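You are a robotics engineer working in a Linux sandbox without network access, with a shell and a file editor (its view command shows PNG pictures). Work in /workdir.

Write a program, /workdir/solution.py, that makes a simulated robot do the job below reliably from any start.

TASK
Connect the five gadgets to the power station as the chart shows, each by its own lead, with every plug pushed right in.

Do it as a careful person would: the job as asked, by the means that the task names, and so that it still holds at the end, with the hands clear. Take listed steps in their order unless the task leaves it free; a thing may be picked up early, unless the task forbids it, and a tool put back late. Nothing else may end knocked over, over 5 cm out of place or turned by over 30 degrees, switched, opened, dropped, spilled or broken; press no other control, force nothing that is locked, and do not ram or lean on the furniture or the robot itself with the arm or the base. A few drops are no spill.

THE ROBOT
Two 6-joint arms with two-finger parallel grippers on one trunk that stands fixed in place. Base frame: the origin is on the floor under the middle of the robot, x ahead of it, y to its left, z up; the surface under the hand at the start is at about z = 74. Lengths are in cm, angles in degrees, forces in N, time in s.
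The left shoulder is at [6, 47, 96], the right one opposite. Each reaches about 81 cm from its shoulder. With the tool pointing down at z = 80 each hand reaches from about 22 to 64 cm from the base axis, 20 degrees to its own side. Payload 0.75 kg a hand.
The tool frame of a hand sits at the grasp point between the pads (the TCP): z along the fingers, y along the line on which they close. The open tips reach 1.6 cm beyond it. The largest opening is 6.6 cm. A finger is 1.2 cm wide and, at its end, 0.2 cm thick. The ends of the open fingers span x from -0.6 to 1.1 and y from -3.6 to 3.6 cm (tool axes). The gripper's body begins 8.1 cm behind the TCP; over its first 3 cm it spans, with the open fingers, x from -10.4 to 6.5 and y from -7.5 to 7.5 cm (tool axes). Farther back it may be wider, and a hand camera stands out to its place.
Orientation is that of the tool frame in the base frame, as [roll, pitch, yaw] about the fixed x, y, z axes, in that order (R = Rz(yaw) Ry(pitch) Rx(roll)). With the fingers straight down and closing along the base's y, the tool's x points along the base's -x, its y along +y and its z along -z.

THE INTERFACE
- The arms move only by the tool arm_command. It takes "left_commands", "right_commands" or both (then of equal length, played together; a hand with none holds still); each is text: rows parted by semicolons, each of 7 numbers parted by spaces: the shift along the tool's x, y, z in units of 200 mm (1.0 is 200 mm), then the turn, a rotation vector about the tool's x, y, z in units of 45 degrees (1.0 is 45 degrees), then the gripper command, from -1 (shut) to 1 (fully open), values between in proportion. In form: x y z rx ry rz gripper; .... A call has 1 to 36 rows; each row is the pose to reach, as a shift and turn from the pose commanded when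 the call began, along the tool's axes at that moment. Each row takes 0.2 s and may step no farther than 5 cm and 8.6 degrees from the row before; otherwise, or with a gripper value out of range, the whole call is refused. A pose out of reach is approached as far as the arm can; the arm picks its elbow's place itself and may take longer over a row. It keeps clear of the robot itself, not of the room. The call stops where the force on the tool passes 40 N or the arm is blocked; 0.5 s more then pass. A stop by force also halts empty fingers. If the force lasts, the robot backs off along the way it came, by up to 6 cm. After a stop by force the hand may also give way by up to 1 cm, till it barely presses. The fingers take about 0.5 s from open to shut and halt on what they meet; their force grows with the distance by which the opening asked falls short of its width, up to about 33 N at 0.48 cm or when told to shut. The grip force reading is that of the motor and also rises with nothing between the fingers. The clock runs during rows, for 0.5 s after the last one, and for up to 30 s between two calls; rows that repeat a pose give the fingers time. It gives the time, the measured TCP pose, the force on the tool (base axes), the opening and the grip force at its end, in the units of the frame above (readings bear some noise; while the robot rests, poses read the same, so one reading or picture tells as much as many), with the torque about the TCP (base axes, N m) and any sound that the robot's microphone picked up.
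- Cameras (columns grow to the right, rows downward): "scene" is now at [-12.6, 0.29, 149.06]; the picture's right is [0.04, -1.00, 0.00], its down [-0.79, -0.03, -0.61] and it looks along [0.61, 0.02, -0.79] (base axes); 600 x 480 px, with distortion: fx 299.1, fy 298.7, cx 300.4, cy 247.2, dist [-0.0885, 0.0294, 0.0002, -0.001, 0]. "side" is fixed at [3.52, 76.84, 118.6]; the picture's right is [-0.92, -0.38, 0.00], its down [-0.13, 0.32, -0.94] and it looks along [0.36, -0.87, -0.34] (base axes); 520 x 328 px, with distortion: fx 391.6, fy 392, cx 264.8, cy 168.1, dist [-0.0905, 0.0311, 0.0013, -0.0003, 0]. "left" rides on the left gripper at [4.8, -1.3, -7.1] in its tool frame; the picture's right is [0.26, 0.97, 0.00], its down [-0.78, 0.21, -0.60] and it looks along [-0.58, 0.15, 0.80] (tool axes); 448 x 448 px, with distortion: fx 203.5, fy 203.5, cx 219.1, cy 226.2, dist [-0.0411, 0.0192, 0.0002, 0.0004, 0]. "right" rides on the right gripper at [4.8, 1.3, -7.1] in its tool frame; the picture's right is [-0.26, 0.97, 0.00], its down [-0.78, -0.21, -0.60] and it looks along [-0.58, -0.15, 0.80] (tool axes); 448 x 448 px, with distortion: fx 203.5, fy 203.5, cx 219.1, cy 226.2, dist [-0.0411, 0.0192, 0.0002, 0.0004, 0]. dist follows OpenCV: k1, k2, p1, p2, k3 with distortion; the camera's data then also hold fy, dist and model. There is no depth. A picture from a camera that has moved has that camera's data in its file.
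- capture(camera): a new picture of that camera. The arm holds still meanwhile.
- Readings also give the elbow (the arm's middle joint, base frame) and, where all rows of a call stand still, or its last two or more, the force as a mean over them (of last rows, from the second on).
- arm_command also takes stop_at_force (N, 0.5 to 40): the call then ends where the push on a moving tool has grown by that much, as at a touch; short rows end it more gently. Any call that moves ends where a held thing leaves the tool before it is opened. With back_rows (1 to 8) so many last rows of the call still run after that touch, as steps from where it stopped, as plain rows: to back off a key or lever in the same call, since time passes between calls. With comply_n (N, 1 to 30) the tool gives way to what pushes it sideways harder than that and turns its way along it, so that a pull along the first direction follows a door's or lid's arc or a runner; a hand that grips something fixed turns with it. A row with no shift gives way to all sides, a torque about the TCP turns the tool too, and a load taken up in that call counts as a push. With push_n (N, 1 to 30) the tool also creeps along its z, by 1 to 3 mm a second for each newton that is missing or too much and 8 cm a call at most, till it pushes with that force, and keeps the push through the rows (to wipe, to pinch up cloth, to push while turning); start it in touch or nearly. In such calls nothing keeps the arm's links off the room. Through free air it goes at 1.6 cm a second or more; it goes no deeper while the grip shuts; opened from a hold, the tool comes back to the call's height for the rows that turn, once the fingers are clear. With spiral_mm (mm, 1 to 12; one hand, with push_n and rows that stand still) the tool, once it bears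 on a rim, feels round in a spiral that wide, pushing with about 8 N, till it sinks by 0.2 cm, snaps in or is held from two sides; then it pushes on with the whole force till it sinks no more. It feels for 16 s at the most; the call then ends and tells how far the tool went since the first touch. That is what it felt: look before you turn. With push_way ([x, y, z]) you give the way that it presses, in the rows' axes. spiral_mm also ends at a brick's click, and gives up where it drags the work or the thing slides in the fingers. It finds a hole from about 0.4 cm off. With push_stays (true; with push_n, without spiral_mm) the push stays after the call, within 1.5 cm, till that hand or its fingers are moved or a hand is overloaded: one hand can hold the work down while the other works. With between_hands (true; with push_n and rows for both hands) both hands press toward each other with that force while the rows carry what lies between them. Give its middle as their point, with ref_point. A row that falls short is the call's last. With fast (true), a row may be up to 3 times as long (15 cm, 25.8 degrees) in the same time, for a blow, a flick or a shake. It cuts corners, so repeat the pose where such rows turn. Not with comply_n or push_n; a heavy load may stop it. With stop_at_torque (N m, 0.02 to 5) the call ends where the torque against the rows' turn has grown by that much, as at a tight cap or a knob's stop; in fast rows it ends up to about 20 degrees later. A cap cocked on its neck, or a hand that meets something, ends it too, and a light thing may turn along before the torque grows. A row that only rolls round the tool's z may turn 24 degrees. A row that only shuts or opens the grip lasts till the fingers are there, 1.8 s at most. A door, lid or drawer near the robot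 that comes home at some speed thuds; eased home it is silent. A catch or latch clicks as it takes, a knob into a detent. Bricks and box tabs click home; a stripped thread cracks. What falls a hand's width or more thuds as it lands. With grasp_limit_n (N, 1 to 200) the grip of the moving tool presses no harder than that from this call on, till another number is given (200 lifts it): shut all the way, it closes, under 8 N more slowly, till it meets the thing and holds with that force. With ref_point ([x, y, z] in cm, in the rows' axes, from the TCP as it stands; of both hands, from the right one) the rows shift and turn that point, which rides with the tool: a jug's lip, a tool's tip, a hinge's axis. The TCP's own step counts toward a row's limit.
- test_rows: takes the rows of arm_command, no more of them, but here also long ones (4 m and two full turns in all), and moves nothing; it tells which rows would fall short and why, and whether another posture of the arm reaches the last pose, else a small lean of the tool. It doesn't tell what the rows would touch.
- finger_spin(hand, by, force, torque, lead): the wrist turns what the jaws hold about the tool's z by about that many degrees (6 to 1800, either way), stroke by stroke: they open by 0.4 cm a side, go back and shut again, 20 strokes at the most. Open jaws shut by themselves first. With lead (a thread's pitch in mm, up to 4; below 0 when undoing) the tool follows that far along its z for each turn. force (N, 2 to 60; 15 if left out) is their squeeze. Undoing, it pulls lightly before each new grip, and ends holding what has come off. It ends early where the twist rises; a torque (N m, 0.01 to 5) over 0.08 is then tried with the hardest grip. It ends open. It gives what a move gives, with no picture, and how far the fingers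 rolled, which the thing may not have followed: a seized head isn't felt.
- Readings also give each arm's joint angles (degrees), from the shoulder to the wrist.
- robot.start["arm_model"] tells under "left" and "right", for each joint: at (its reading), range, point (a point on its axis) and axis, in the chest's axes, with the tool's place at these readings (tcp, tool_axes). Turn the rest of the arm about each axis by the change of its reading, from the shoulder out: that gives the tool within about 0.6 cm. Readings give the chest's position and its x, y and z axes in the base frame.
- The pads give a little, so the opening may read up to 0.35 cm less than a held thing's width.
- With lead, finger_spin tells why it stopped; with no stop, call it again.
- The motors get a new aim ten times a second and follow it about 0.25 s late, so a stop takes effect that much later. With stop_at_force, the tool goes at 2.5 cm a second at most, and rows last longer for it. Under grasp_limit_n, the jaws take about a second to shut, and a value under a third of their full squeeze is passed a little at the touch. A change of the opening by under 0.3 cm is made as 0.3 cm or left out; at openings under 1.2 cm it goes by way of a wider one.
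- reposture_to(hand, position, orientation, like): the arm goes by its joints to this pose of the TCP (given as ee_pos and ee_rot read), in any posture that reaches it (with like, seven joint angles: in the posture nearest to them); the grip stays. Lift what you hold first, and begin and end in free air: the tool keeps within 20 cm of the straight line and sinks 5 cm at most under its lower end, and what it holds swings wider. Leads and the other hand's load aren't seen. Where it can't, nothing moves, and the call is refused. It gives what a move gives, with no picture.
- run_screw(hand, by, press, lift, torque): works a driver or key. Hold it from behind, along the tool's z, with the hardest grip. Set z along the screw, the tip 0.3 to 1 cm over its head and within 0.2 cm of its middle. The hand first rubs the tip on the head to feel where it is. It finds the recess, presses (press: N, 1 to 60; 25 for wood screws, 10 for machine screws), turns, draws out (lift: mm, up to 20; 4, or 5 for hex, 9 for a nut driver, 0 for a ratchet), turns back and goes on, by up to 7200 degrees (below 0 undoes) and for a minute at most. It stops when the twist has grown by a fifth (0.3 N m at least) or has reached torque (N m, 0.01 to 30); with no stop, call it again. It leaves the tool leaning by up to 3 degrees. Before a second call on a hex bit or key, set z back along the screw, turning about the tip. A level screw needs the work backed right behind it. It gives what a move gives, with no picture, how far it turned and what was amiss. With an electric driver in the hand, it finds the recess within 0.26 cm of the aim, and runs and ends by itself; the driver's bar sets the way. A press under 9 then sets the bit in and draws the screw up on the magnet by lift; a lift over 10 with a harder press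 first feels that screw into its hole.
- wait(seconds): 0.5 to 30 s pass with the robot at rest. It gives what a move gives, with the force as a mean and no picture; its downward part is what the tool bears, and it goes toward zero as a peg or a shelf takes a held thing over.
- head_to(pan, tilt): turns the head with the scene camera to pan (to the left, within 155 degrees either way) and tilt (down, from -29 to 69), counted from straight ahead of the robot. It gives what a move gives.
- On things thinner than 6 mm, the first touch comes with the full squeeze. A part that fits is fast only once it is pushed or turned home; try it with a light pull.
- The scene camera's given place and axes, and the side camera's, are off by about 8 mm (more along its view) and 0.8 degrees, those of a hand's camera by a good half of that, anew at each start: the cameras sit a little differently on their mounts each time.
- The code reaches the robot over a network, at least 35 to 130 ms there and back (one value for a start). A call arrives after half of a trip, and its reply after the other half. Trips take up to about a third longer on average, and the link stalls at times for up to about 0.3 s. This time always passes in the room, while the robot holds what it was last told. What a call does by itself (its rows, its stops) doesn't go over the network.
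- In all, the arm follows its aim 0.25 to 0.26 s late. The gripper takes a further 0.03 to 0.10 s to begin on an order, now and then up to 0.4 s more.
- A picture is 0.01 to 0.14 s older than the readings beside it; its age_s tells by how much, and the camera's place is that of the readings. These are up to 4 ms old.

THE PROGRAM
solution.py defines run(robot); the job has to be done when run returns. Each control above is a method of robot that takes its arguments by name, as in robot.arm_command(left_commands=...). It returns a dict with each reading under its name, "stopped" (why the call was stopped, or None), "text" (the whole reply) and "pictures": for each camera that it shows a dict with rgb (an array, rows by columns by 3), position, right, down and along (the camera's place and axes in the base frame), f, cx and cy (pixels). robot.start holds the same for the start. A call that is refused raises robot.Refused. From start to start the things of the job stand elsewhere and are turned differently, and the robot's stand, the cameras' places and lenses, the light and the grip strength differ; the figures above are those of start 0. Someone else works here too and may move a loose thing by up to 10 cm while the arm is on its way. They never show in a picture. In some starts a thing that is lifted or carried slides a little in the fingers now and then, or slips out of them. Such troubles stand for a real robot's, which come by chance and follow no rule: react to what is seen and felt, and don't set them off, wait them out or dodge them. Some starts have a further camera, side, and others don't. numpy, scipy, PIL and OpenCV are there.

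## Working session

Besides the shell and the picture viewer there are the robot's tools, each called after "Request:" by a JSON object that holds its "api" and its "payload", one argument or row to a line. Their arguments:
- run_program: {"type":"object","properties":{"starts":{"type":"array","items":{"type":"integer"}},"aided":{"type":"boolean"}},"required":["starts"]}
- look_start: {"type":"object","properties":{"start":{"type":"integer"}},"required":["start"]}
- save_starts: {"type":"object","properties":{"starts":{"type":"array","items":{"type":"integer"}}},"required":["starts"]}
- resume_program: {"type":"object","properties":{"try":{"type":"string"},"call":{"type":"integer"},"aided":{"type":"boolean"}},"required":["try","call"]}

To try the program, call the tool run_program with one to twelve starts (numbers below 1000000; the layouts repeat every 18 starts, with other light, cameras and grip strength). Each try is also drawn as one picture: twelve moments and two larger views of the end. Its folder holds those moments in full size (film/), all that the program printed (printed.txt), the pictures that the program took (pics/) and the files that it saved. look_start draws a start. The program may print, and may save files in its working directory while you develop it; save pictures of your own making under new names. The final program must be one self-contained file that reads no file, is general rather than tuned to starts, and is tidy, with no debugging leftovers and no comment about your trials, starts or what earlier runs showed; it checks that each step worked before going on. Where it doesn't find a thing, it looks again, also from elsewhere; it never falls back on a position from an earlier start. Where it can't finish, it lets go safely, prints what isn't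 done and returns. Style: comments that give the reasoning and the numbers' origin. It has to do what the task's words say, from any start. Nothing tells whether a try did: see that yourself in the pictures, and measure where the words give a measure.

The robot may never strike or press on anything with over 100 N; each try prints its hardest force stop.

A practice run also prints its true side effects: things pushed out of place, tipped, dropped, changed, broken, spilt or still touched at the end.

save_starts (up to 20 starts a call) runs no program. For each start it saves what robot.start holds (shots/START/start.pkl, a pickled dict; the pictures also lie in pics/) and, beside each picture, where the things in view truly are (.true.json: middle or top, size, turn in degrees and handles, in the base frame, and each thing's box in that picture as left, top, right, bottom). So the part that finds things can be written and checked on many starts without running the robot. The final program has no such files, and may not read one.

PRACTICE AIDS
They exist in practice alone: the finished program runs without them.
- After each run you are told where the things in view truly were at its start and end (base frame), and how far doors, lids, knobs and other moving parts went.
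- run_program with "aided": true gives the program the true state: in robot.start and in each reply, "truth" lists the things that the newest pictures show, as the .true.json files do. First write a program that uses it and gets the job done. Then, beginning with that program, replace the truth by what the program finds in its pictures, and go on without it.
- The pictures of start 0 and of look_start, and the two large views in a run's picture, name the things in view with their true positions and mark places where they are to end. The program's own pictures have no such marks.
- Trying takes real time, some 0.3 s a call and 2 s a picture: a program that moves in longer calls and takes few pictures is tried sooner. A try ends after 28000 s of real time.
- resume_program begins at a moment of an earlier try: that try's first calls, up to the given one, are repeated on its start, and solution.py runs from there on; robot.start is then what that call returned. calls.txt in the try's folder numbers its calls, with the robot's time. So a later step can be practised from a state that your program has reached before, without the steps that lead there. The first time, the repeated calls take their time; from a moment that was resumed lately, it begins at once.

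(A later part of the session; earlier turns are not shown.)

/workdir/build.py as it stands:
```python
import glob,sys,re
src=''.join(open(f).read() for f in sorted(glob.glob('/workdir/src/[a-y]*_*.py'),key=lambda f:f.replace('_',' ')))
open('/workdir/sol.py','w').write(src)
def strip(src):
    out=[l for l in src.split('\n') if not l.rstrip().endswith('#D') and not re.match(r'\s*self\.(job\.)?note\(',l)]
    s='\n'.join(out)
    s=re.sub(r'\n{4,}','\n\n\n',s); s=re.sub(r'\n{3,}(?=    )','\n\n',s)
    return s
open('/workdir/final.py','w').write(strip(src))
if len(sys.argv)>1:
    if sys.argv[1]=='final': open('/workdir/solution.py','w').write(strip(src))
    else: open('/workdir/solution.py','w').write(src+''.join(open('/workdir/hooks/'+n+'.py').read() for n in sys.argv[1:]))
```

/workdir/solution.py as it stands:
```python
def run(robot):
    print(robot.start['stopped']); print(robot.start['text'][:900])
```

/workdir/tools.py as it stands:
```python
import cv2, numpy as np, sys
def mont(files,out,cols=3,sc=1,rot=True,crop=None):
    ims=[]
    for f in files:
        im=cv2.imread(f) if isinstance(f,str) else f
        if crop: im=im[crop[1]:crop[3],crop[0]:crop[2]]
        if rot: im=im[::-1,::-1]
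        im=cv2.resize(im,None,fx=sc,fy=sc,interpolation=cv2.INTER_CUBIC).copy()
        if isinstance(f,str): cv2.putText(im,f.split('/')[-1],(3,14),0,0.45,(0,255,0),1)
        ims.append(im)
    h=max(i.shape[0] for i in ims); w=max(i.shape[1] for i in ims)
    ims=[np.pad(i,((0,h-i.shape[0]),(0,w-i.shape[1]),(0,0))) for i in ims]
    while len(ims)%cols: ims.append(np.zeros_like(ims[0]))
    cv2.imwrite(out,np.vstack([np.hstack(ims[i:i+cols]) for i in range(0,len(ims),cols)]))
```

```bash
cd /workdir && ls runs/ | tail -20; ls runs/034_start3602 | head -30; cat hooks/rec.py; cat hooks/main.py; grep -n "^684\|^683\|^685\|^686" runs/034_start3602/calls.txt | cut -c1-1500
```

```text
033_start1812
033_start1816
033_start3009
033_start5045
034_start3600
034_start3601
034_start3602
034_start3605
034_start3606
034_start3609
034_start3611
034_start3612
034_start3614
034_start3615
035_start3602
036_start3602
o00
o02
o03
o13
calls.txt
ck.pkl
film
film.png
log.txt
pics
printed.txt
solution.py
views.pkl

# ---- development hooks
import pickle, time
np.set_printoptions(precision=2,suppress=True,linewidth=170)
class Rec:
    def __init__(s,robot): s.r=robot; s.start=robot.start; s.truth={}; s.fresh={}; s.n=0; s.t=0; s.Refused=robot.Refused; s.take(robot.start)
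    def take(s,o):
        if 'truth' in o: s.fresh={t['name']:t for t in o['truth']}; s.truth.update(s.fresh)
        s.t=o.get('time',s.t)
    def __getattr__(s,k):
        f=getattr(s.r,k)
        def g(**kw):
            o=f(**kw); s.n+=1
            if k=='capture': s.take(o)
            s.t=o.get('time',s.t)
            if o.get('stopped'): print(f'[{s.n}] STOP',o['stopped'][:400],file=LOGF)
            for l in o['text'].split('\n'):
                if 'heard' in l or 'out of reach' in l: print(f'[{s.n}]',l[:170],file=LOGF)
                if 'heard' in l and 'snap' not in l: print(f'  [{s.n}]',l[:100])
            return o
        return g
VIEWS=[];SEQ=[]
def truth_board(job):
    if 'charging board' not in job.robot.truth: return job.board
    b=job.robot.truth['charging board']; return pose(about(Z,(b['yaw']+180)%180-90),(*b['centre'][:2],74.9))
def truth_in_board(job,name,fresh=True):
    t=(job.robot.fresh if fresh else job.robot.truth).get(name)
    if t is None: return None
    T=inv(truth_board(job))@pose(about(Z,t['yaw']+90),t['centre']); return T,t
def keep(job,view,tag,**kw):
    d=dict(view.__dict__); d.pop('log',None); d['hidden']=np.packbits(d['hidden'])
    VIEWS.append(dict(tag=tag,n=job.robot.n,view=d,truth=dict(job.robot.fresh),tboard=truth_board(job) if job.robot.truth else None,**kw))
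def dump(job):
    pickle.dump((VIEWS,[(a.errors,a.mount) for a in job.arms]),open('views.pkl','wb'))
LOGF=open('log.txt','w')
def note(self,*a,view=None,plug=None,**kw):
    a=[np.round(x,2) if isinstance(x,(float,np.floating)) else x for x in a]
    if view is not None:
        arm=[x for x in self.arms if not x.parked]
        keep(self,view,a[0],plug=plug and plug.name,kind=plug and plug.kind,mount=arm[0].mount if arm else None,side=arm[0].side if arm else None,board=self.board,ppose=plug and plug.pose,seated=[(p.colour,p.kind,p.housing.name,p.port) for p in self.plugs if p.state!='loose'],**kw)
        r=plug and self.robot.truth and truth_in_board(self,plug.name)
        if r and a[0] in('spot','low') and plug.pose is not None: a+=['err',(plug.pose-r[0])[:3,3],round((heading(plug.pose)-heading(r[0])+90)%180-90),r[1]['tilt'],r[1]['foot_top_z']]
        if r and 'held' in kw: T=view.tool@kw['held']; a+=['err',(T-r[0])[:3,3],round(np.degrees(np.arccos(T[2,0]))-r[1]['tilt'],1)]
        if a[0]=='survey':
            a+=[' | '.join(f"{p.name[:2]}{p.kind[0]} {p.pose[0,3]:.0f},{p.pose[1,3]:.0f} {heading(p.pose):.0f}" for p in self.plugs if p.state=='loose' and p.pose is not None)]
            if self.robot.truth: a+=['B',truth_board(self)[:2,3],round(heading(truth_board(self)))]
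    print(f'[{self.robot.n}]',*a,file=LOGF,flush=True)
    if a[0] in ('board moved','housing moved','drag','push again','regrip') or (a[0]=='result' and a[2]!='home'): print(f'[{self.robot.n}]',*a[:3])
    if a[0] in('direct','carry'): SEQ.append(a[1][0]+a[1].split()[1][0]+('' if a[0]=='direct' else '~'))
Job.note=note

CK={}
def state(job):
    g=lambda o,ks:{k:getattr(o,k) for k in ks}
    return dict(job=g(job,('board','drift','head_error','snaps','pops')),arms=[g(a,('errors','mount','given_mount','command','opening','parked','model','chest','shoulder','held'))|{'plug':a.plug and a.plug.name} for a in job.arms],
      housings=[h.pose for h in job.kit.housings],plugs=[{k:v for k,v in p.__dict__.items() if k not in('housing','mate')}|{'housing':p.housing.name} for p in job.plugs])
def checkpoint(job,**kw):
    CK[job.robot.n]=pickle.dumps(state(job)|kw); pickle.dump(CK,open('ck.pkl','wb')); print(f'[{job.robot.n}] CK',kw,file=LOGF,flush=True)
def restore(robot):
    st=pickle.loads(RESUME[1]); robot.start['arm_model']={s:a['model'] for s,a in zip(('left','right'),st['arms'])}
    o=robot.wait(seconds=0.5)
    for k in o:
        if k!='pictures': robot.start[k]=o[k]
    fake=dict(right=(1,0,0),down=(0,1,0),along=(0,0,1),position=(0,0,0)); robot.start['pictures']=dict(left=fake,right=fake)
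    job=Job(Rec(robot)); job.robot.n=RESUME[0]+1; job.__dict__.update(st['job']); H={h.name:h for h in job.kit.housings}
    for h,p in zip(job.kit.housings,st['housings']): h.pose=p
    for d in st['plugs']:
        p=Plug(d['colour'],H[d['housing']],d['port']); p.__dict__.update({k:v for k,v in d.items() if k!='housing'}); job.plugs.append(p); p.state={'home':'in'}.get(p.state,p.state)
    for p in job.plugs: p.mate=[q for q in job.plugs if q.colour==p.colour and q is not p][0]
    for a,d in zip(job.arms,st['arms']):
        a.__dict__.update(d); a.plug=([p for p in job.plugs if p.name==d['plug']] or [None])[0]
    return job,st
Job.checkpoint=checkpoint
RESUME=None

def run(robot):
    t0=time.time()
    job=restore(robot)[0] if RESUME else Job(Rec(robot))
    try:
        job.work()
        job.clear_hands()
    finally:
        dump(job); print(*SEQ); print('real',round(time.time()-t0),'sim',job.robot.t,'calls',job.robot.n,'home',sum(p.state=='checked' for p in job.plugs))
683:683 911.7 s arm_command
684:684 913.5 s arm_command
685:685 915.1 s arm_command
686:686 918.9 s arm_command
```

```bash
cd /workdir && grep -rh "out of reach" runs/*/log.txt | cut -c1-400 | sed 's/[0-9.]\+/N/g' | sort | uniq -c | sort -rn | head -20; cat lab.py | head -80
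```

```text
     94 [N] left hand out of reach, approached as far as the arm can: row N (row N: the arm would meet the robot's body; short by N cm and N degrees)
      6 [N] right hand out of reach, approached as far as the arm can: row N (row N: joint N at its end (N is at the shoulder); short by N cm and N degrees)
      5 [N] right hand out of reach, approached as far as the arm can: row N (row N: the arm would meet the robot's body; short by N cm and N degrees)
      5 [N] Setback the white small plug is out of reach
      4 [N] right hand out of reach, approached as far as the arm can: row N (row N: the arm can't take that pose from this posture; short by N cm and N degrees)
      4 [N] left hand out of reach, approached as far as the arm can: row N (row N: joint N at its end (N is at the shoulder); short by N cm and N degrees)
      3 [N] left hand out of reach, approached as far as the arm can: row N (row N: the arm can't take that pose from this posture; short by N cm and N degrees)
import sys; sys.path.insert(0,'/workdir')
import importlib, sol
from sol import *
import pickle, glob, time
from tools import mont
np.set_printoptions(precision=2,suppress=True,linewidth=170)
def load(run):
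    V,cal=pickle.load(open(glob.glob(f'/workdir/runs/{run}/views.pkl')[0],'rb'))
    for e in V: e['run']=run
    return V
def view(e):
    v=View.__new__(View); v.__dict__.update(e['view']); h,w=v.rgb.shape[:2]
    v.hidden=np.unpackbits(v.hidden)[:h*w].reshape(h,w).copy()
    v.log=np.log(cv2.GaussianBlur(v.rgb.astype(np.float32),(0,0),0.7)+20); return v
def crop(v,c,r=50,sc=4,pts=None,gamma=0.7,label=None,pts2=None):
    c=np.round(c).astype(int); im=np.pad(v.rgb,((300,300),(300,300),(0,0)))[c[1]+300-r:c[1]+300+r,c[0]+300-r:c[0]+300+r]
    im=cv2.resize((255*(im[:,:,::-1]/255.)**gamma).astype(np.uint8),None,fx=sc,fy=sc,interpolation=cv2.INTER_CUBIC)
    for P,col in ((pts,(0,255,0)),(pts2,(255,255,0))):
        if P is not None:
            for p in P: cv2.circle(im,tuple(np.round((p-c+r+.5)*sc-.5).astype(int)),1,col,-1)
    im=im[::-1,::-1].copy()
    if label: cv2.putText(im,label,(3,14),0,0.45,(0,255,0),1)
    return im
HOME=[('yellow','wide',29.9),('yellow','flat',24.1),('black','wide',16.4),('black','barrel',10.6),('purple','wide',2.9),('purple','flat',-2.9),('red','wide',-10.6),('red','barrel',-16.4),('white','wide',-24.1),('white','flat',-29.9)]
def top(e,per=6,x0=-21,x1=17,y=40,label=None):
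    v=view(e); xs=np.arange(x1,x0,-1/per); ys=np.arange(y,-y,-1/per)
    P=np.stack(np.meshgrid(xs,ys,[0.3],indexing='ij'),-1)[:,:,0]; uv=v.pixels(P)
    im=sample(v.rgb,uv)[...,::-1]*((apply(inv(v.camera),P)[...,2]>2)[...,None]); im=(255*(im/255.)**0.85).astype(np.uint8).copy()
    cv2.putText(im,label or str(e['n']),(3,14),0,0.45,(0,0,0),2); return im
def tops(run,out='tmp/b.png',cols=3,sel=slice(None),per=6):
    mont([top(e,per) for e in load(run) if e['tag']=='survey'][sel],out,cols,1,rot=False)
```

```bash
cd /workdir && grep -n "" runs/034_start3602/log.txt | sed -n '/\[660\]/,/\[720\]/p' | cut -c1-260 | head -70; cat hooks/*.py | grep -n "^def \|^class " | head; ls hooks; cat tmp/mkres.py
```

```text
665:[660] nudge [-0.26  0.17 -0.31  0.39  0.39 -0.12]
666:[661] floor [-2.5  -0.03] -0.17 -0.23
667:[664] board 84 133 [ 0.02 -0.   -0.02  0.03  0.09 -0.01]
668:[664] patch [('flat', 0.84), ('flat', 0.53)] [-7.9  -7.52  0.45] -31.85
669:[664] spot
670:[664] cords white small plug 1.19
671:[666] nudge [ 0.14 -0.16  0.17 -0.31 -0.02  0.08]
672:[667] low 28 43 [ 0.09 -0.04  0.09 -2.   -0.57  0.5 ]
673:[668] nudge [-0.11  0.03 -0.01 -0.    0.03  0.28]
674:[669] nudge [-0.2  -0.02 -0.04  0.15  0.21 -0.29]
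675:[670] nudge [-0.05 -0.02  0.14 -0.15 -0.21 -0.04]
676:[674] nudge [ 0.19 -0.3   0.44 -1.72  0.   -0.13]
677:[675] low 31 43 [-0.03 -0.07  0.05 -0.86  0.3  -0.31]
678:[676] nudge [ 0.08  0.26 -0.5   0.29 -0.14  0.04]
679:[677] nudge [-0.1   0.33 -0.68  0.77  0.09  0.04]
680:[678] nudge [-0.18  0.12 -0.66  0.83  0.41 -0.06]
681:[679] nudge [-0.03 -0.03 -0.54  0.29 -0.1  -0.1 ]
682:[680] nudge [-0.05 -0.03 -0.53  0.29 -0.1  -0.1 ]
683:[681] regrip white small plug 1.48 0.0 1.19
684:[683] grip 0.06 0.65 0.65 1.48 0.0
685:[683] Setback the fingers closed to 0.00 cm on the white small plug
686:[684] left hand out of reach, approached as far as the arm can: row 1 (row 1: the arm can't take that pose from this posture; short by 0.0 cm and 3.0 degrees)
687:[686] CK {}
688:[688] overview 257 354
689:[688] housing station 73 84
690:[688] housing speaker 30 42
691:[688] housing clock 52 62
692:[688] housing fan 32 42
693:[688] housing night light 30 42
694:[688] housing battery 27 38
695:[688] survey whf -8,-8 -32 | puw -10,4 -10 | puf -8,-16 -34
696:[690] board 107 145 [ 0.1  -0.18  0.02 -0.16 -0.18 -0.18]
697:[690] patch [('flat', 0.96), ('flat', 0.6)] [-7.47 -8.19  0.44] -36.99
698:[690] spot
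699:[690] direct white small plug left 35 3.07
700:[693] board 68 86 [ 0.02 -0.02  0.08 -0.08 -0.05  0.06]
701:[693] socket 46 50 [0.01 0.02 0.06 0.04 0.02 0.1 ] [0.03 0.02 0.01]
702:[695] nudge [ 0.17 -0.34  0.98 -1.5  -0.6  -0.87]
703:[696] nudge [-0.06 -0.03 -0.03 -0.89  0.06 -0.83]
704:[697] floor [-2.5 -0. ] -0.16 -0.22
705:[700] board 82 135 [-0.    0.01  0.02 -0.   -0.05 -0.11]
706:[700] patch [('flat', 0.9), ('flat', 0.39)] [-7.33 -8.29  0.47] -36.28
707:[700] spot
708:[700] cords white small plug 0.4
709:[702] nudge [ 0.36  0.06  0.18  0.16 -0.31  0.59]
710:[703] low 37 43 [ 0.09  0.08  0.05  0.19 -0.78  2.32]
711:[704] nudge [-0.16 -0.11 -0.02 -0.16  0.24 -0.05]
712:[705] nudge [-0.1   0.    0.01 -0.24 -0.06 -0.18]
713:[706] nudge [-0.23  0.19 -0.42  0.6   0.15 -0.43]
714:[707] nudge [-0.07  0.13 -0.09  0.14 -0.04  0.23]
715:[710] grip 0.29 -0.13 -0.13 1.27 1.2
716:[712] held 11 20 25 17.64 [ 0.33 -0.16  0.    0.   -0.01  0.19]
717:[716] nudge [ 0.13 -0.01  0.41  0.04 -0.51 -0.13]
718:[717] nudge [-0.23 -0.17  0.1  -0.98  0.08 -0.91]
719:[718] socket 13 14 [ 0.04 -0.02  0.02  0.18 -0.48  0.1 ] [0.11 0.03 0.02]
720:[718] held 11 21 26 4.03 [ 0.    0.03  0.   -0.   -0.01  0.13]
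721:[719] nudge [ 0.23  0.05  0.1  -0.27 -0.12  0.07]
722:[720] socket 15 15 [ 0.01 -0.    0.07  0.18 -0.63  0.14] [0.08 0.03 0.02]
1:def true_plug(job,plug,fresh=True):
7:def find(self,plug):
13:def see_plug(self,arm,plug):
16:def see_grip(self,arm,plug):
21:def see_held(self,arm,plug,held,view=None):
28:def run(robot):
48:def run(robot):
65:def run(robot):
83:def run(robot):
101:def run(robot):
aid.py
bodymap.py
fric.py
lay.py
main.py
parktest.py
plan.py
pop.py
px.py
px0.py
rec.py
roll.py
# usage: mkres.py RUN CALL hook...   builds solution.py that resumes from a checkpoint
import sys,pickle,glob,subprocess
run,n=sys.argv[1],int(sys.argv[2])
ck=pickle.load(open(glob.glob(f'/workdir/runs/{run}*/ck.pkl')[0],'rb'))
subprocess.run(['python3','/workdir/build.py']+sys.argv[3:])
open('/workdir/solution.py','a').write(f'\nRESUME=({n},{ck[n]!r})\n')
```

```bash
cd /workdir && ls runs/036_start3602 runs/035_start3602; cat runs/036_start3602/printed.txt | head -60; cat runs/035_start3602/printed.txt | head -60
```

```text
runs/035_start3602:
calls.txt
film
film.png
log.txt
printed.txt
solution.py

runs/036_start3602:
calls.txt
film
film.png
printed.txt
solution.py
None
time: 986.9
left_ee_pos: [48.37, 12.98, 78.86]
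left_ee_rot: [-177.4, 35.0, -178.2]
left_wrist_force: [11.9, -14.1, -8.5]
left_torque: [0.21, 0.07, 0.25]
left_finger_gap: 2.58
left_grip_force: 0.1
left_joint angles: [47.3, 39.0, 0.0, 93.7, -51.1, 31.2, 89.2]
left_elbow: [22.02, 29.7, 115.6]
right_ee_pos: [27.79, -39.97, 97.91]
right_ee_rot: [179.8, 0.3, 179.5]
right_wrist_force: [0.4, 0.1, 0.2]
right_torque: [-0.02, -0.04, -0.01]
right_finger_gap: 6.59
right_grip_force: 0.1
right_joint angles: [17.8, -22.7, 0.0, 128.4, 0.1, 74.0, 18.2]
right_elbow: [0.18, -48.91, 126.01]
left joints allow a turn about the tool's z of: [260.0, -80.0]
chest position: [0.01, -0.0, 95.99]
chest axes: [[1.0, 0.0, 0.0], [0.0, 1.0, 0.0], [0.0, 0.0, 1.0]]
head pan, tilt: [0.1, 50.0]
stops so far: 6, the hardest at 40 N
cmd-read [ 0.84 -1.07  5.22 -0.05 -1.37 -0.06] [10.9  21.03  3.34]
ROWS 2 0.05004 0.05720 -0.03847 -0.00575 0.02413 -0.00285 -0.21212
time: 988.9
left_ee_pos: [47.18, 13.98, 79.06]
left_ee_rot: [-177.4, 34.3, -178.1]

joints [47.3, 36.7, 0.0, 97.6, -51.8, 30.2, 90.6]
cmd-read [ 0.75 -0.92  5.01  0.1  -0.98  0.05] [ 9.71 22.01  3.55]
ROWS 2 0.04722 0.04984 -0.03455 -0.00112 0.01536 -0.00243 -0.21212
time: 989.9
left_ee_pos: [46.04, 15.15, 78.96]
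left_ee_rot: [-177.8, 33.6, -178.1]

joints [47.4, 34.8, 0.0, 101.4, -53.0, 29.5, 92.5]
ROWS 10 0.33824 1.28066 -1.13793 -0.04085 0.76938 0.02618 1.00000
time: 992.5
left_ee_pos: [27.77, 40.9, 93.84]
left_ee_rot: [-178.5, -0.4, 179.7]

joints [14.2, -20.0, 0.0, 134.5, 1.7, 65.5, 13.2]
cmd-read [ 0.23 -0.9   4.16  1.49 -0.4   0.29] True
```

```bash
cd /workdir && cat > solution.py <<'E'
def run(robot):
    print(robot.start['text']); print({k:v for k,v in robot.start.items() if k not in ('pictures','text','arm_model')})
    o=robot.arm_command(left_commands='0 0 0 0 0 0 0;0 0 0 0 0 0 0'); print(o['text'][:700])
    o=robot.arm_command(left_commands='0 0 -0.1 0 0 0 0;0 0 -0.2 0 0 0 0;0 0 -0.2 0 0 0 0'); print(o['text'][:700])
    o=robot.arm_command(left_commands='0 0 -0.1 0 0 0 0;0 0 -0.2 0 0 0 0;0 0 -0.2 0 0 0 0'); print(o['text'][:700])
E
grep -rl "out of reach" runs/*/log.txt runs/*/printed.txt | head -30; grep -rh "out of reach" runs/*/printed.txt | cut -c1-600 | sort | uniq | head -20
```

```text
runs/024_start6/log.txt
runs/024_start7/log.txt
runs/027_start15/log.txt
runs/027_start6/log.txt
runs/027_start7/log.txt
runs/027_start8/log.txt
runs/030_start10/log.txt
runs/031_start3009/log.txt
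runs/031_start5045/log.txt
runs/033_start1811/log.txt
runs/033_start1816/log.txt
runs/033_start3009/log.txt
runs/034_start3602/log.txt
runs/023_start1/printed.txt
runs/023_start12/printed.txt
runs/024_start6/printed.txt
Setback: the white small plug is out of reach.
right hand out of reach, approached as far as the arm can: row 5 (row 5: joint 6 at its end (1 is at the shoulder); short by 0.
right hand out of reach, approached as far as the arm can: row 5 (row 5: joint 6 at its end (1 is at the shoulder); short by 0.2 c
```

Request:
{"api": "resume_program", "payload": {
  "try": "034_start3602",
  "call": 684
}}

```text
start 3602: the program ran to its end; ended at 916 s after 3 calls; force stops 6, the hardest at 40 N; side effects: ch board is still touched; picture: runs/037_start3602/film.png
truly, at the start (base frame, cm): red charging lead middle [27.2, -20.5, 75.1]; red wide plug middle [38.6, -17.6, 75.3], turned -90.0 degrees; red small plug middle [38.6, -23.4, 75.5], turned -90.0 degrees; yellow charging lead middle [27.2, 20.0, 75.1]; yellow wide plug middle [38.6, 22.9, 75.3], turned -90.0 degrees; yellow small plug middle [38.5, 17.1, 75.3], turned -90.0 degrees; black charging lead middle [27.2, 6.5, 75.1]; black wide plug middle [38.6, 9.4, 75.3], turned -90.0 degrees; black small plug middle [38.6, 3.6, 75.5], turned -90.0 degrees; white charging lead middle [27.2, -34.0, 75.1]; white wide plug middle [38.6, -31.1, 75.3], turned -90.0 degrees; white small plug middle [38.5, -36.9, 75.3], turned -90.0 degrees; purple charging lead middle [27.2, -7.0, 75.1]; purple wide plug middle [38.6, -4.1, 75.3], turned -90.0 degrees; purple small plug middle [38.5, -9.9, 75.3], turned -90.0 degrees; alarm clock middle [54.4, 13.0, 78.8], turned -90.0 degrees
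truly, at the end (base frame, cm): red charging lead middle [37.5, -9.3, 76.0]; red wide plug middle [44.6, 3.5, 78.1], turned -89.0 degrees; red small plug middle [49.6, -19.9, 77.1], turned -91.0 degrees; yellow charging lead middle [40.1, 12.3, 76.4]; yellow wide plug middle [44.6, -0.2, 78.1], turned -91.0 degrees; yellow small plug middle [49.9, 23.5, 77.1], turned -90.0 degrees; black charging lead middle [37.5, -17.6, 76.1]; black wide plug middle [44.6, -4.1, 78.1], turned -89.0 degrees; black small plug middle [48.9, -29.6, 77.0], turned -90.0 degrees; white charging lead middle [28.1, -7.5, 76.3]; white wide plug middle [44.5, -7.9, 78.0], turned -90.0 degrees; white small plug middle [30.1, -15.1, 75.4], turned -125.0 degrees; purple charging lead middle [19.0, -12.4, 74.9]; purple wide plug middle [27.4, -2.4, 75.3], turned -99.0 degrees; purple small plug middle [30.3, -23.2, 75.3], turned -123.0 degrees; charging board middle [37.9, -7.0, 76.0], turned -90.0 degrees
ight_finger_gap': 6.59, 'right_grip_force': 0.1, 'right_joint angles': [18.1, -22.4, 0.0, 128.5, 0.1, 73.7, 18.1], 'right_elbow': [0.31, -48.9, 126.0], "left joints allow a turn about the tool's z of": [70.0, -110.0], 'chest position': [0.01, -0.0, 95.99], 'chest axes': [[1.0, 0.0, 0.0], [0.0, 1.0, 0.0], [0.0, 0.0, 1.0]], 'head pan, tilt': [0.1, 50.0], 'stops so far': '6, the hardest at 40 N'}
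time: 914.5
left_ee_pos: [28.73, -15.07, 78.04]
left_ee_rot: [-177.5, 34.7, 150.9]
left_wrist_force: [3.0, -17.2, 0.4]
left_mean force: [0.84, -5.57, 0.33]
left_torque: [0.35, 0.09, 0.21]
left_finger_gap: 3.31
left_grip_force: 0.1
left_joint angles: [76.7, 61.7, 0.0, 48.9, -32.1, 47.3, 64.2]
left_elbow: [12.7, 18.6, 105.02]
right_ee_pos: [27.83, -39.82, 97.74]
right_ee_rot: [179.8, 0.2, -180.0]
right_wrist_force: [2.5, 0.4, -0.4]
right_mean force: [2.38, 0.51, -0.71]
right_torque: [0.0, -0.04, 0.0]
right_finger_gap: 6.59
right_grip_force: 0.1
right_joint angles: [18.1, -22.4, 0.0, 128.5, 0.1, 73.7, 18.1]
right_elbow: [0.31, -48.9, 126.0]
left joints allow a turn about the tool's z of: [70.0,
time: 915.5
left_ee_pos: [27.87, -13.68, 77.17]
left_ee_rot: [-177.1, 36.2, 150.7]
left_wrist_force: [8.2, -27.1, 2.3]
left_torque: [0.34, -0.06, 0.11]
left_finger_gap: 3.29
left_grip_force: 0.1
left_joint angles: [77.4, 58.1, 0.0, 58.8, -37.6, 41.5, 71.0]
left_elbow: [12.32, 19.11, 106.79]
left hand out of reach, approached as far as the arm can: row 2 (row 2: the arm would meet the robot's body; short by 1.6 cm and 0.0 degrees)
right_ee_pos: [27.83, -39.82, 97.75]
right_ee_rot: [179.8, 0.3, -180.0]
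right_wrist_force: [2.5, 0.2, -0.7]
right_torque: [0.04, 0.01, -0.02]
right_finger_gap: 6.59
right_grip_force: 0.0
right_joint angles: [18.1, -22.5, 0.0, 128.5, 0.1, 73.7, 18.1]
right_elbow: [0.
time: 916.3
left_ee_pos: [27.85, -13.67, 77.17]
left_ee_rot: [-177.1, 36.2, 150.7]
left_wrist_force: [7.8, -25.7, 1.4]
left_torque: [0.33, -0.06, 0.11]
left_finger_gap: 3.29
left_grip_force: 0.0
left_joint angles: [77.4, 58.0, 0.0, 58.8, -37.6, 41.5, 71.0]
left_elbow: [12.18, 19.11, 106.79]
left hand out of reach, approached as far as the arm can: row 1 (row 1: the arm would meet the robot's body; short by 2.0 cm and 0.0 degrees)
right_ee_pos: [27.83, -39.82, 97.75]
right_ee_rot: [179.8, 0.3, -180.0]
right_wrist_force: [1.7, 0.9, -0.3]
right_torque: [-0.01, -0.04, -0.01]
right_finger_gap: 6.59
right_grip_force: 0.2
right_joint angles: [18.1, -22.5, 0.0, 128.5, 0.1, 73.7, 18.1]
right_elbow: [
```

```bash
cd /workdir && head -c 3500 runs/037_start3602/printed.txt; echo; sed -n '670,690p' runs/034_start3602/calls.txt
```

```text
time: 913.5
left_ee_pos: [28.72, -15.0, 78.02]
left_ee_rot: [-177.8, 34.6, 150.7]
left_wrist_force: [-4.0, 16.8, 1.3]
left_mean force: [-3.7, 16.1, 1.17]
left_torque: [-0.34, -0.04, -0.19]
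left_finger_gap: 3.0
left_grip_force: 0.0
left_joint angles: [76.7, 61.7, 0.0, 48.9, -32.0, 47.6, 63.9]
left_elbow: [12.7, 18.6, 105.02]
left hand out of reach, approached as far as the arm can: row 1 (row 1: the arm can't take that pose from this posture; short by 0.0 cm and 3.0 degrees)
right_ee_pos: [27.84, -39.82, 97.74]
right_ee_rot: [179.8, 0.2, -180.0]
right_wrist_force: [2.2, 0.1, -0.6]
right_mean force: [2.49, 0.42, -0.94]
right_torque: [0.02, -0.07, -0.01]
right_finger_gap: 6.59
right_grip_force: 0.1
right_joint angles: [18.1, -22.4, 0.0, 128.5, 0.1, 73.7, 18.1]
right_elbow: [0.31, -48.9, 126.0]
left joints allow a turn about the tool's z of: [70.0, -110.0]
chest position: [0.01, -0.0, 95.99]
chest axes: [[1.0, 0.0, 0.0], [0.0, 1.0, 0.0], [0.0, 0.0, 1.0]]
head pan, tilt: [0.1, 50.0]
stops so far: 6, the hardest at 40 N
{'stopped': None, 'time': 913.5, 'left_ee_pos': [28.72, -15.0, 78.02], 'left_ee_rot': [-177.8, 34.6, 150.7], 'left_wrist_force': [-4.0, 16.8, 1.3], 'left_mean force': [-3.7, 16.1, 1.17], 'left_torque': [-0.34, -0.04, -0.19], 'left_finger_gap': 3.0, 'left_grip_force': 0.0, 'left_joint angles': [76.7, 61.7, 0.0, 48.9, -32.0, 47.6, 63.9], 'left_elbow': [12.7, 18.6, 105.02], 'left hand out of reach, approached as far as the arm can': "row 1 (row 1: the arm can't take that pose from this posture; short by 0.0 cm and 3.0 degrees)", 'right_ee_pos': [27.84, -39.82, 97.74], 'right_ee_rot': [179.8, 0.2, -180.0], 'right_wrist_force': [2.2, 0.1, -0.6], 'right_mean force': [2.49, 0.42, -0.94], 'right_torque': [0.02, -0.07, -0.01], 'right_finger_gap': 6.59, 'right_grip_force': 0.1, 'right_joint angles': [18.1, -22.4, 0.0, 128.5, 0.1, 73.7, 18.1], 'right_elbow': [0.31, -48.9, 126.0], "left joints allow a turn about the tool's z of": [70.0, -110.0], 'chest position':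 [0.01, -0.0, 95.99], 'chest axes': [[1.0, 0.0, 0.0], [0.0, 1.0, 0.0], [0.0, 0.0, 1.0]], 'head pan, tilt': [0.1, 50.0], 'stops so far': '6, the hardest at 40 N'}
time: 914.5
left_ee_pos: [28.73, -15.07, 78.04]
left_ee_rot: [-177.5, 34.7, 150.9]
left_wrist_force: [3.0, -17.2, 0.4]
left_mean force: [0.84, -5.57, 0.33]
left_torque: [0.35, 0.09, 0.21]
left_finger_gap: 3.31
left_grip_force: 0.1
left_joint angles: [76.7, 61.7, 0.0, 48.9, -32.1, 47.3, 64.2]
left_elbow: [12.7, 18.6, 105.02]
right_ee_pos: [27.83, -39.82, 97.74]
right_ee_rot: [179.8, 0.2, -180.0]
right_wrist_force: [2.5, 0.4, -0.4]
right_mean force: [2.38, 0.51, -0.71]
right_torque: [0.0, -0.04, 0.0]
right_finger_gap: 6.59
right_grip_force: 0.1
right_joint angles: [18.1, -22.4, 0.0, 128.5, 0.1, 73.7, 18.1]
right_elbow: [0.31, -48.9, 126.0]
left joints allow a turn about the tool's z of: [70.0,
time: 915.5
left_ee_pos: [27.87, -13.68, 77.17]
left_ee_rot: [-177.1, 36.2, 150.7]
left_wrist_force: [8.2, -27.1, 2.3]
left_torque: [0.34, -0.06, 0.11]
left_finger_gap: 3.29
left_grip_force: 0.1
left_joint angles: [77.4, 58.1, 0.0, 58.8, -37.6, 41.5, 71.0]
left_elbow: [12.32, 19.11, 106.79]
left hand out of reach, approached as far as the arm can: row 2 (row 2: the arm would meet the robot's body; short by 1.6 cm and 0.0 degrees)
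right_ee_pos: [27.83, -39.82, 97.75]
right_ee_rot: [179.8, 0.3, -180.0]
right_wrist_force: [2.5, 0.2, -0.7]
right_torque: [0.04, 0.01, -0.02]
right_finger_gap: 6.59
right_grip_force: 0.0
right_joint angles: [
670 894.0 s arm_command
671 896.5 s arm_command
672 897.8 s arm_command
673 899.0 s arm_command
674 900.0 s arm_command
675 900.1 s capture
676 901.1 s arm_command
677 902.0 s arm_command
678 903.0 s arm_command
679 904.0 s arm_command
680 905.0 s arm_command
681 907.4 s arm_command
682 910.5 s arm_command
683 911.7 s arm_command
684 913.5 s arm_command
685 915.1 s arm_command
686 918.9 s arm_command
687 920.0 s head_to
688 920.1 s capture
689 925.2 s arm_command
690 925.2 s capture
```

```bash
cd /workdir && cat > solution.py <<'E'
def run(robot):
    def go(c):
        o=robot.arm_command(left_commands=c); print(c,'->',o['time'],o['left_ee_pos'],o['left_ee_rot'],[l for l in o['text'].split('\n') if 'reach' in l],o['stopped'])
    # up (tool -z and tool x mix)
    go('0.1 0 -0.1 0 0 0 0;0.2 0 -0.2 0 0 0 0'.replace('0.1 0','-0.1 0').replace('0.2 0','-0.2 0'))
    go('-0.1 0 -0.1 0 0 0 0;-0.2 0 -0.2 0 0 0 0')
    go('-0.1 0 -0.1 0 0 0 0;-0.2 0 -0.2 0 0 0 0')
    go('0.1 0 0 0 0 0 0;0.2 0 0 0 0 0 0;0.3 0 0 0 0 0 0;0.4 0 0 0 0 0 0;0.3 0 0 0 0 0 0;0.2 0 0 0 0 0 0;0.1 0 0 0 0 0 0;0 0 0 0 0 0 0;0 0 0 0 0 0 0')
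    go('0 0 0 0 0 0 0;0 0 0 0 0 0 0')
E
for r in 3614 3602; do echo == $r; grep -n "inspect\|push again\|heard\|result\|housing moved\|Setback" runs/034_start$r/log.txt | cut -d: -f2- | cut -c1-150 | tail -42; done
```

```text
== 3614
[171] heard: snap
[173] result red small plug home
[242] heard: snap
[244] result red wide plug home
[315] heard: snap
[317] result black wide plug home
[371] heard: snap
[373] result black small plug home
[421] heard: snap
[423] result yellow wide plug home
[470] heard: snap
[472] result yellow small plug home
[522] heard: snap
[524] result white wide plug home
[597] heard: snap
[599] result white small plug home
[648] heard: snap
[650] result purple wide plug home
[698] heard: snap
[700] result purple small plug home
[707] inspect red wide plug 40 51 0.08 0.2
[710] inspect red small plug 30 42 0.13 -1.5
[713] inspect yellow wide plug 32 51 0.03 -0.81
[715] inspect yellow small plug 38 49 -0.06 0.16
[717] inspect black wide plug 41 51 -0.05 0.26
[720] inspect black small plug 15 42 0.1 -2.78
[722] inspect white wide plug 25 44 0.35 -18.29
[722] push again white wide plug 0.35
[740] result white wide plug wrenched
[745] housing moved clock [13.14 20.07] -2.68
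[745] inspect white small plug 35 45 0.06 -0.73
[748] inspect purple wide plug 32 51 0.05 -1.55
[750] inspect purple small plug 46 50 -0.08 -1.91
[755] inspect white wide plug 21 45 0.29 -7.55
[755] push again white wide plug 0.29
[783] result white wide plug stuck
[790] inspect white wide plug 23 44 0.11 -1.27
== 3602
[238] heard: snap
[240] result red wide plug home
[313] heard: snap
[315] result black wide plug home
[363] result black small plug missed
[386] result black small plug missed
[414] result black small plug missed
[438] result black small plug missed
[464] heard: snap
[466] result black small plug home
[523] heard: snap
[525] result yellow wide plug home
[573] heard: snap
[575] result yellow small plug home
[623] heard: snap
[625] result white wide plug home
[683] Setback the fingers closed to 0.00 cm on the white small plug
[735] heard: snap
[737] result white small plug home
[789] heard: snap
[791] result purple wide plug home
[841] heard: snap
[843] result purple small plug home
[850] inspect red wide plug 39 49 0.01 -0.56
[854] inspect red small plug 39 42 -0.0 -2.88
[856] inspect yellow wide plug 36 51 -0.05 -1.5
[859] inspect yellow small plug 41 46 -0.12 -0.56
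[863] inspect black wide plug 39 51 -0.01 0.89
[865] inspect black small plug 30 42 0.04 -1.78
[867] inspect white wide plug 32 44 0.25 -17.18
[867] push again white wide plug 0.25
[881] result white wide plug wrenched
[886] Setback the clock is not where it was
[890] housing moved clock [10.9  20.06] -0.73
[892] inspect white wide plug 38 44 0.44 -11.31
[892] push again white wide plug 0.44
[909] result white wide plug wrenched
[914] housing moved clock [10.82 19.83] -3.02
[914] inspect white small plug 28 42 0.07 -3.27
[918] inspect purple wide plug 30 51 -0.0 -0.4
[920] inspect purple small plug 44 50 -0.07 -1.77
[925] inspect white wide plug 41 44 0.4 -7.41
```

Request:
{"api": "resume_program", "payload": {
  "try": "034_start3602",
  "call": 684
}}

```text
start 3602: the program crashed; ended at 914 s after 1 calls; force stops 0; side effects: none; picture: runs/038_start3602/film.png
truly, at the start (base frame, cm): red charging lead middle [27.2, -20.5, 75.1]; red wide plug middle [38.6, -17.6, 75.3], turned -90.0 degrees; red small plug middle [38.6, -23.4, 75.5], turned -90.0 degrees; yellow charging lead middle [27.2, 20.0, 75.1]; yellow wide plug middle [38.6, 22.9, 75.3], turned -90.0 degrees; yellow small plug middle [38.5, 17.1, 75.3], turned -90.0 degrees; black charging lead middle [27.2, 6.5, 75.1]; black wide plug middle [38.6, 9.4, 75.3], turned -90.0 degrees; black small plug middle [38.6, 3.6, 75.5], turned -90.0 degrees; white charging lead middle [27.2, -34.0, 75.1]; white wide plug middle [38.6, -31.1, 75.3], turned -90.0 degrees; white small plug middle [38.5, -36.9, 75.3], turned -90.0 degrees; purple charging lead middle [27.2, -7.0, 75.1]; purple wide plug middle [38.6, -4.1, 75.3], turned -90.0 degrees; purple small plug middle [38.5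, -9.9, 75.3], turned -90.0 degrees; alarm clock middle [54.4, 13.0, 78.8], turned -90.0 degrees
truly, at the end (base frame, cm): red charging lead middle [37.5, -9.3, 76.0]; red wide plug middle [44.6, 3.5, 78.1], turned -89.0 degrees; red small plug middle [49.6, -19.9, 77.1], turned -91.0 degrees; yellow charging lead middle [40.1, 12.3, 76.4]; yellow wide plug middle [44.6, -0.2, 78.1], turned -91.0 degrees; yellow small plug middle [49.9, 23.5, 77.1], turned -90.0 degrees; black charging lead middle [37.5, -17.6, 76.1]; black wide plug middle [44.6, -4.1, 78.1], turned -89.0 degrees; black small plug middle [48.9, -29.6, 77.0], turned -90.0 degrees; white charging lead middle [28.1, -7.5, 76.3]; white wide plug middle [44.5, -7.9, 78.0], turned -90.0 degrees; white small plug middle [30.0, -15.1, 75.4], turned -124.0 degrees; purple charging lead middle [19.0, -12.4, 74.9]; purple small plug middle [30.3, -23.2, 75.3], turned -124.0 degrees; charging board middle [37.9, -7.0, 76.0], turned -90.0 degrees; power station middle [51.4, -4.1, 79.1], turned -90.0 degrees
Traceback (most recent call last):
  File "solution.py", line 5, in run
    go('0.1 0 -0.1 0 0 0 0;0.2 0 -0.2 0 0 0 0'.replace('0.1 0','-0.1 0').replace('0.2 0','-0.2 0'))
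    ~~^^^^^^^^^^^^^^^^^^^^^^^^^^^^^^^^^^^^^^^^^^^^^^^^^^^^^^^^^^^^^^^^^^^^^^^^^^^^^^^^^^^^^^^^^^^^^
  File "solution.py", line 3, in go
    o=robot.arm_command(left_commands=c); print(c,'->',o['time'],o['left_ee_pos'],o['left_ee_rot'],[l for l in o['text'].split('\n') if 'reach' in l],o['stopped'])
Refused: commands could not be read
```

```bash
cd /workdir && cat > solution.py <<'E'
def run(robot):
    def go(c):
        o=robot.arm_command(left_commands=c); print(c,'->',o['time'],o['left_ee_pos'],o['left_ee_rot'],[l[60:] for l in o['text'].split('\n') if 'reach' in l],o['stopped'])
    go('-0.1 0 -0.1 0 0 0 0;-0.2 0 -0.2 0 0 0 0')
    go('-0.1 0 -0.1 0 0 0 0;-0.2 0 -0.2 0 0 0 0')
    go('-0.1 0 -0.1 0 0 0 0;-0.2 0 -0.2 0 0 0 0')
    go('0.1 0 0 0 0 0 0;0.2 0 0 0 0 0 0;0.3 0 0 0 0 0 0;0.4 0 0 0 0 0 0;0.5 0 0 0 0 0 0;0.4 0 0 0 0 0 0;0.3 0 0 0 0 0 0;0.2 0 0 0 0 0 0;0.1 0 0 0 0 0 0;0 0 0 0 0 0 0;0 0 0 0 0 0 0')
    go('0 0 0 0 0 0 0;0 0 0 0 0 0 0')
E
grep -n "" runs/034_start3602/log.txt | cut -d: -f2- | awk -F'[][]' '$2>=317 && $2<=466' | grep -v "nudge\|housing\|board\|patch" | cut -c1-170
```

```text
[317] CK {}
[320] overview 262 354
[320] survey yew 0,24 179 | yef 1,30 175 | blb 1,-3 0 | whw 1,-24 -4 | whf 1,-30 -2 | puw -11,6 -75 | puf -9,-19 -40
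[322] spot
[322] direct black small plug right 15 0.0
[324] socket 44 54 [-0.11  0.15  0.19 -0.01 -0.03  0.08] [0.04 0.02 0.05]
[328] floor [-2.5 -0. ] -0.08 -0.27
[331] spot
[331] cords black small plug 2.0
[334] low 33 48 [ 0.02 -0.02 -0.   -2.86 -0.74 -0.29]
[340] grip 0.25 0.06 0.04 1.12 1.08
[342] held 18 20 29 0.9 [ 0.03  0.02 -0.    0.    0.01  0.  ]
[346] socket 11 15 [ 0.16  0.02 -0.02 -0.04 -0.18  0.07] [0.08 0.03 0.04]
[346] held 22 22 29 0.65 [-0.    0.04 -0.    0.    0.02  0.18]
[348] socket 9 14 [ 0.19  0.02  0.   -0.03 -0.25  0.02] [0.08 0.03 0.04]
[348] held 24 23 27 0.29 [-0.    0.03 -0.   -0.    0.01  0.1 ]
[350] socket 7 11 [ 0.18  0.04 -0.   -0.02 -0.21  0.05] [0.08 0.03 0.04]
[350] held 21 22 27 0.48 [-0.    0.03 -0.    0.    0.01  0.01]
[356] aim black small plug 0 -0.06 [ 12.43 -22.41   2.12] 1.08
[357] push 0 [-0.01 -0.04 -0.14] [-0.08 -0.34 -0.04]
[358] push 2 [-0.   -0.05 -0.13] [ 0.01 -0.54  0.09]
[359] push 4 [ 0.   -0.04 -0.14] [ 0.22 -0.53  0.25]
[360] push 6 [ 0.02 -0.04 -0.14] [ 0.21 -0.44 -0.05]
[361] push 8 [ 0.03 -0.04 -0.13] [ 0.33 -0.33  0.28]
[363] result black small plug missed
[369] socket 9 14 [ 0.36 -0.01 -0.04 -0.01 -0.12 -0.01] [0.09 0.03 0.04]
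[369] held 23 22 29 0.64 [-0.    0.03 -0.    0.    0.02  0.12]
[371] socket 8 12 [ 0.36  0.01 -0.03 -0.   -0.14 -0.  ] [0.08 0.03 0.04]
[371] held 22 22 27 0.25 [ 0.    0.04 -0.    0.    0.01  0.13]
[373] socket 6 10 [ 0.35  0.02 -0.04  0.02 -0.1   0.03] [0.08 0.03 0.05]
[373] held 24 25 27 0.2 [ 0.    0.04 -0.    0.    0.01  0.04]
[379] aim black small plug 0 0.08 [ 12.6  -22.43   2.12] 1.08
[380] push 0 [-0.09 -0.04 -0.07] [ 0.32 -0.13  0.35]
[381] push 2 [-0.07 -0.04 -0.08] [ 0.11 -0.45  0.19]
[382] push 4 [-0.06 -0.04 -0.08] [ 0.01 -0.45  0.26]
[383] push 6 [-0.05 -0.03 -0.08] [ 0.01 -0.45  0.16]
[384] push 8 [-0.04 -0.02 -0.07] [ 0.   -0.45  0.06]
[386] result black small plug missed
[392] socket 9 15 [ 0.47 -0.   -0.05 -0.   -0.08 -0.05] [0.08 0.03 0.04]
[392] held 25 25 29 0.54 [ 0.01  0.03  0.    0.   -0.05 -0.24]
[394] socket 10 16 [ 0.45  0.04 -0.06  0.04 -0.04  0.01] [0.08 0.03 0.04]
[394] held 21 21 27 0.78 [ 0.01  0.04  0.   -0.   -0.05 -0.29]
[396] socket 7 11 [ 0.43  0.04 -0.07  0.04  0.04 -0.  ] [0.08 0.03 0.05]
[396] held 25 27 27 1.83 [ 0.    0.03  0.   -0.   -0.06 -0.39]
[407] aim black small plug 0 -0.2 [ 12.68 -22.41   2.12] 1.08
[408] push 0 [-0.14  0.09  0.04] [ 0.03 -0.04 -0.05]
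[409] push 2 [-0.13  0.08  0.04] [-0.06 -0.04  0.12]
[410] push 4 [-0.12  0.06 -0.01] [-0.35 -0.14  0.33]
[411] push 6 [-0.11  0.05 -0.01] [-0.26 -0.15  0.15]
[412] push 8 [-0.1   0.05 -0.01] [-0.17 -0.14  0.09]
[414] result black small plug missed
[420] socket 10 15 [ 0.48 -0.   -0.06 -0.02 -0.05 -0.04] [0.08 0.03 0.04]
[420] held 25 25 29 0.63 [ 0.01  0.03  0.   -0.01 -0.07 -0.27]
[422] socket 7 12 [ 0.49  0.02 -0.06  0.01 -0.06 -0.01] [0.08 0.03 0.04]
[422] held 24 24 27 1.58 [ 0.01  0.03  0.   -0.01 -0.07 -0.29]
[424] socket 7 12 [ 0.48  0.06 -0.07  0.05 -0.02  0.07] [0.08 0.03 0.05]
[424] held 22 22 27 1.65 [ 0.01  0.03  0.   -0.01 -0.07 -0.36]
[431] aim black small plug 0.14 -0.06 [ 12.73 -22.39   2.12] 1.08
[432] push 0 [-0.16  0.05 -0.07] [ 0.11 -0.44 -0.16]
[433] push 2 [-0.15  0.04 -0.09] [-0.19 -0.56 -0.06]
[434] push 4 [-0.14  0.02 -0.1 ] [ 0.15 -0.33  0.64]
[435] push 6 [-0.13  0.06 -0.11] [ 0.22 -0.33  0.07]
[436] push 8 [-0.12  0.06 -0.12] [ 0.02 -0.34  0.11]
[438] result black small plug missed
[444] socket 10 15 [ 0.55  0.02 -0.06  0.   -0.05 -0.02] [0.08 0.03 0.04]
[444] held 24 24 30 1.59 [ 0.01  0.03  0.   -0.01 -0.09 -0.43]
[446] socket 8 12 [ 0.53  0.02 -0.07 -0.   -0.01 -0.01] [0.08 0.03 0.04]
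[446] held 21 22 27 1.41 [ 0.01  0.03  0.   -0.   -0.06 -0.46]
[448] socket 7 11 [ 0.52  0.05 -0.07  0.03  0.02  0.05] [0.08 0.03 0.05]
[448] held 24 25 29 2.54 [ 0.01  0.03  0.   -0.01 -0.09 -0.52]
[454] aim black small plug -0.14 -0.06 [ 12.77 -22.4    2.12] 1.08
[455] push 0 [-0.13  0.05 -0.09] [ 0.1  -0.55  0.21]
[456] push 2 [-0.05  0.16 -0.03] [ 0.   -0.45  0.08]
[457] push 4 [0.09 0.18 0.  ] [ 0.1  -0.05 -0.09]
[458] push 6 [0.18 0.15 0.01] [-0.12 -0.06 -0.35]
[459] push 8 [0.26 0.16 0.02] [ 0.09  0.15 -0.19]
[460] push 15 [0.33 0.13 0.01] [-0.2   0.15 -0.07]
[461] push 18 [0.38 0.16 0.02] [0.02 0.26 0.29]
[462] STOP stopped in row 4 (right hand): the force on the tool passed its limit at 40 N (the readings are from after the stop); the commanded pose is now the measured on
[462] stop 21 [0.4  0.19 0.03]
[463] push 21 [0.41 0.16 0.03] [0.08 0.05 0.01]
[464] heard: snap
[464] push 24 [0.74 0.07 0.1 ] [-0.15  0.64 -0.55]
[466] result black small plug home
```

Request:
{"api": "resume_program", "payload": {
  "try": "034_start3602",
  "call": 684
}}

```text
start 3602: the program ran to its end; ended at 920 s after 5 calls; force stops 0; side effects: none; picture: runs/039_start3602/film.png
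truly, at the start (base frame, cm): red charging lead middle [27.2, -20.5, 75.1]; red wide plug middle [38.6, -17.6, 75.3], turned -90.0 degrees; red small plug middle [38.6, -23.4, 75.5], turned -90.0 degrees; yellow charging lead middle [27.2, 20.0, 75.1]; yellow wide plug middle [38.6, 22.9, 75.3], turned -90.0 degrees; yellow small plug middle [38.5, 17.1, 75.3], turned -90.0 degrees; black charging lead middle [27.2, 6.5, 75.1]; black wide plug middle [38.6, 9.4, 75.3], turned -90.0 degrees; black small plug middle [38.6, 3.6, 75.5], turned -90.0 degrees; white charging lead middle [27.2, -34.0, 75.1]; white wide plug middle [38.6, -31.1, 75.3], turned -90.0 degrees; white small plug middle [38.5, -36.9, 75.3], turned -90.0 degrees; purple charging lead middle [27.2, -7.0, 75.1]; purple wide plug middle [38.6, -4.1, 75.3], turned -90.0 degrees; purple small plug middle [38.5, -9.9, 75.3], turned -90.0 degrees; alarm clock middle [54.4, 13.0, 78.8], turned -90.0 degrees
truly, at the end (base frame, cm): red charging lead middle [37.5, -9.3, 76.0]; red wide plug middle [44.6, 3.5, 78.1], turned -89.0 degrees; red small plug middle [49.6, -19.9, 77.1], turned -91.0 degrees; yellow charging lead middle [40.1, 12.3, 76.4]; yellow wide plug middle [44.6, -0.2, 78.1], turned -91.0 degrees; yellow small plug middle [49.9, 23.5, 77.1], turned -90.0 degrees; black charging lead middle [37.5, -17.6, 76.1]; black wide plug middle [44.6, -4.1, 78.1], turned -89.0 degrees; black small plug middle [48.9, -29.6, 77.0], turned -90.0 degrees; white charging lead middle [28.2, -7.5, 76.3]; white wide plug middle [44.5, -7.9, 78.0], turned -90.0 degrees; white small plug middle [30.2, -15.0, 75.4], turned -126.0 degrees; purple charging lead middle [19.0, -12.4, 74.9]; purple wide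 plug middle [27.4, -2.4, 75.3], turned -99.0 degrees; purple small plug middle [30.3, -23.2, 75.3], turned -123.0 degrees; charging board middle [37.9, -7.0, 76.0], turned -90.0 degrees
-0.1 0 -0.1 0 0 0 0;-0.2 0 -0.2 0 0 0 0 -> 914.5 [28.9, -14.03, 77.85] [-178.5, 34.0, 150.1] [] None
-0.1 0 -0.1 0 0 0 0;-0.2 0 -0.2 0 0 0 0 -> 915.5 [29.78, -14.18, 82.87] [-179.2, 33.4, 149.8] [] None
-0.1 0 -0.1 0 0 0 0;-0.2 0 -0.2 0 0 0 0 -> 916.5 [30.87, -14.68, 88.4] [-179.3, 33.2, 149.6] [] None
0.1 0 0 0 0 0 0;0.2 0 0 0 0 0 0;0.3 0 0 0 0 0 0;0.4 0 0 0 0 0 0;0.5 0 0 0 0 0 0;0.4 0 0 0 0 0 0;0.3 0 0 0 0 0 0;0.2 0 0 0 0 0 0;0.1 0 0 0 0 0 0;0 0 0 0 0 0 0;0 0 0 0 0 0 0 -> 919.2 [30.96, -14.87, 91.55] [-177.0, 35.1, 150.9] [] None
0 0 0 0 0 0 0;0 0 0 0 0 0 0 -> 920.2 [30.98, -14.9, 91.54] [-177.0, 35.1, 151.0] [] None
```

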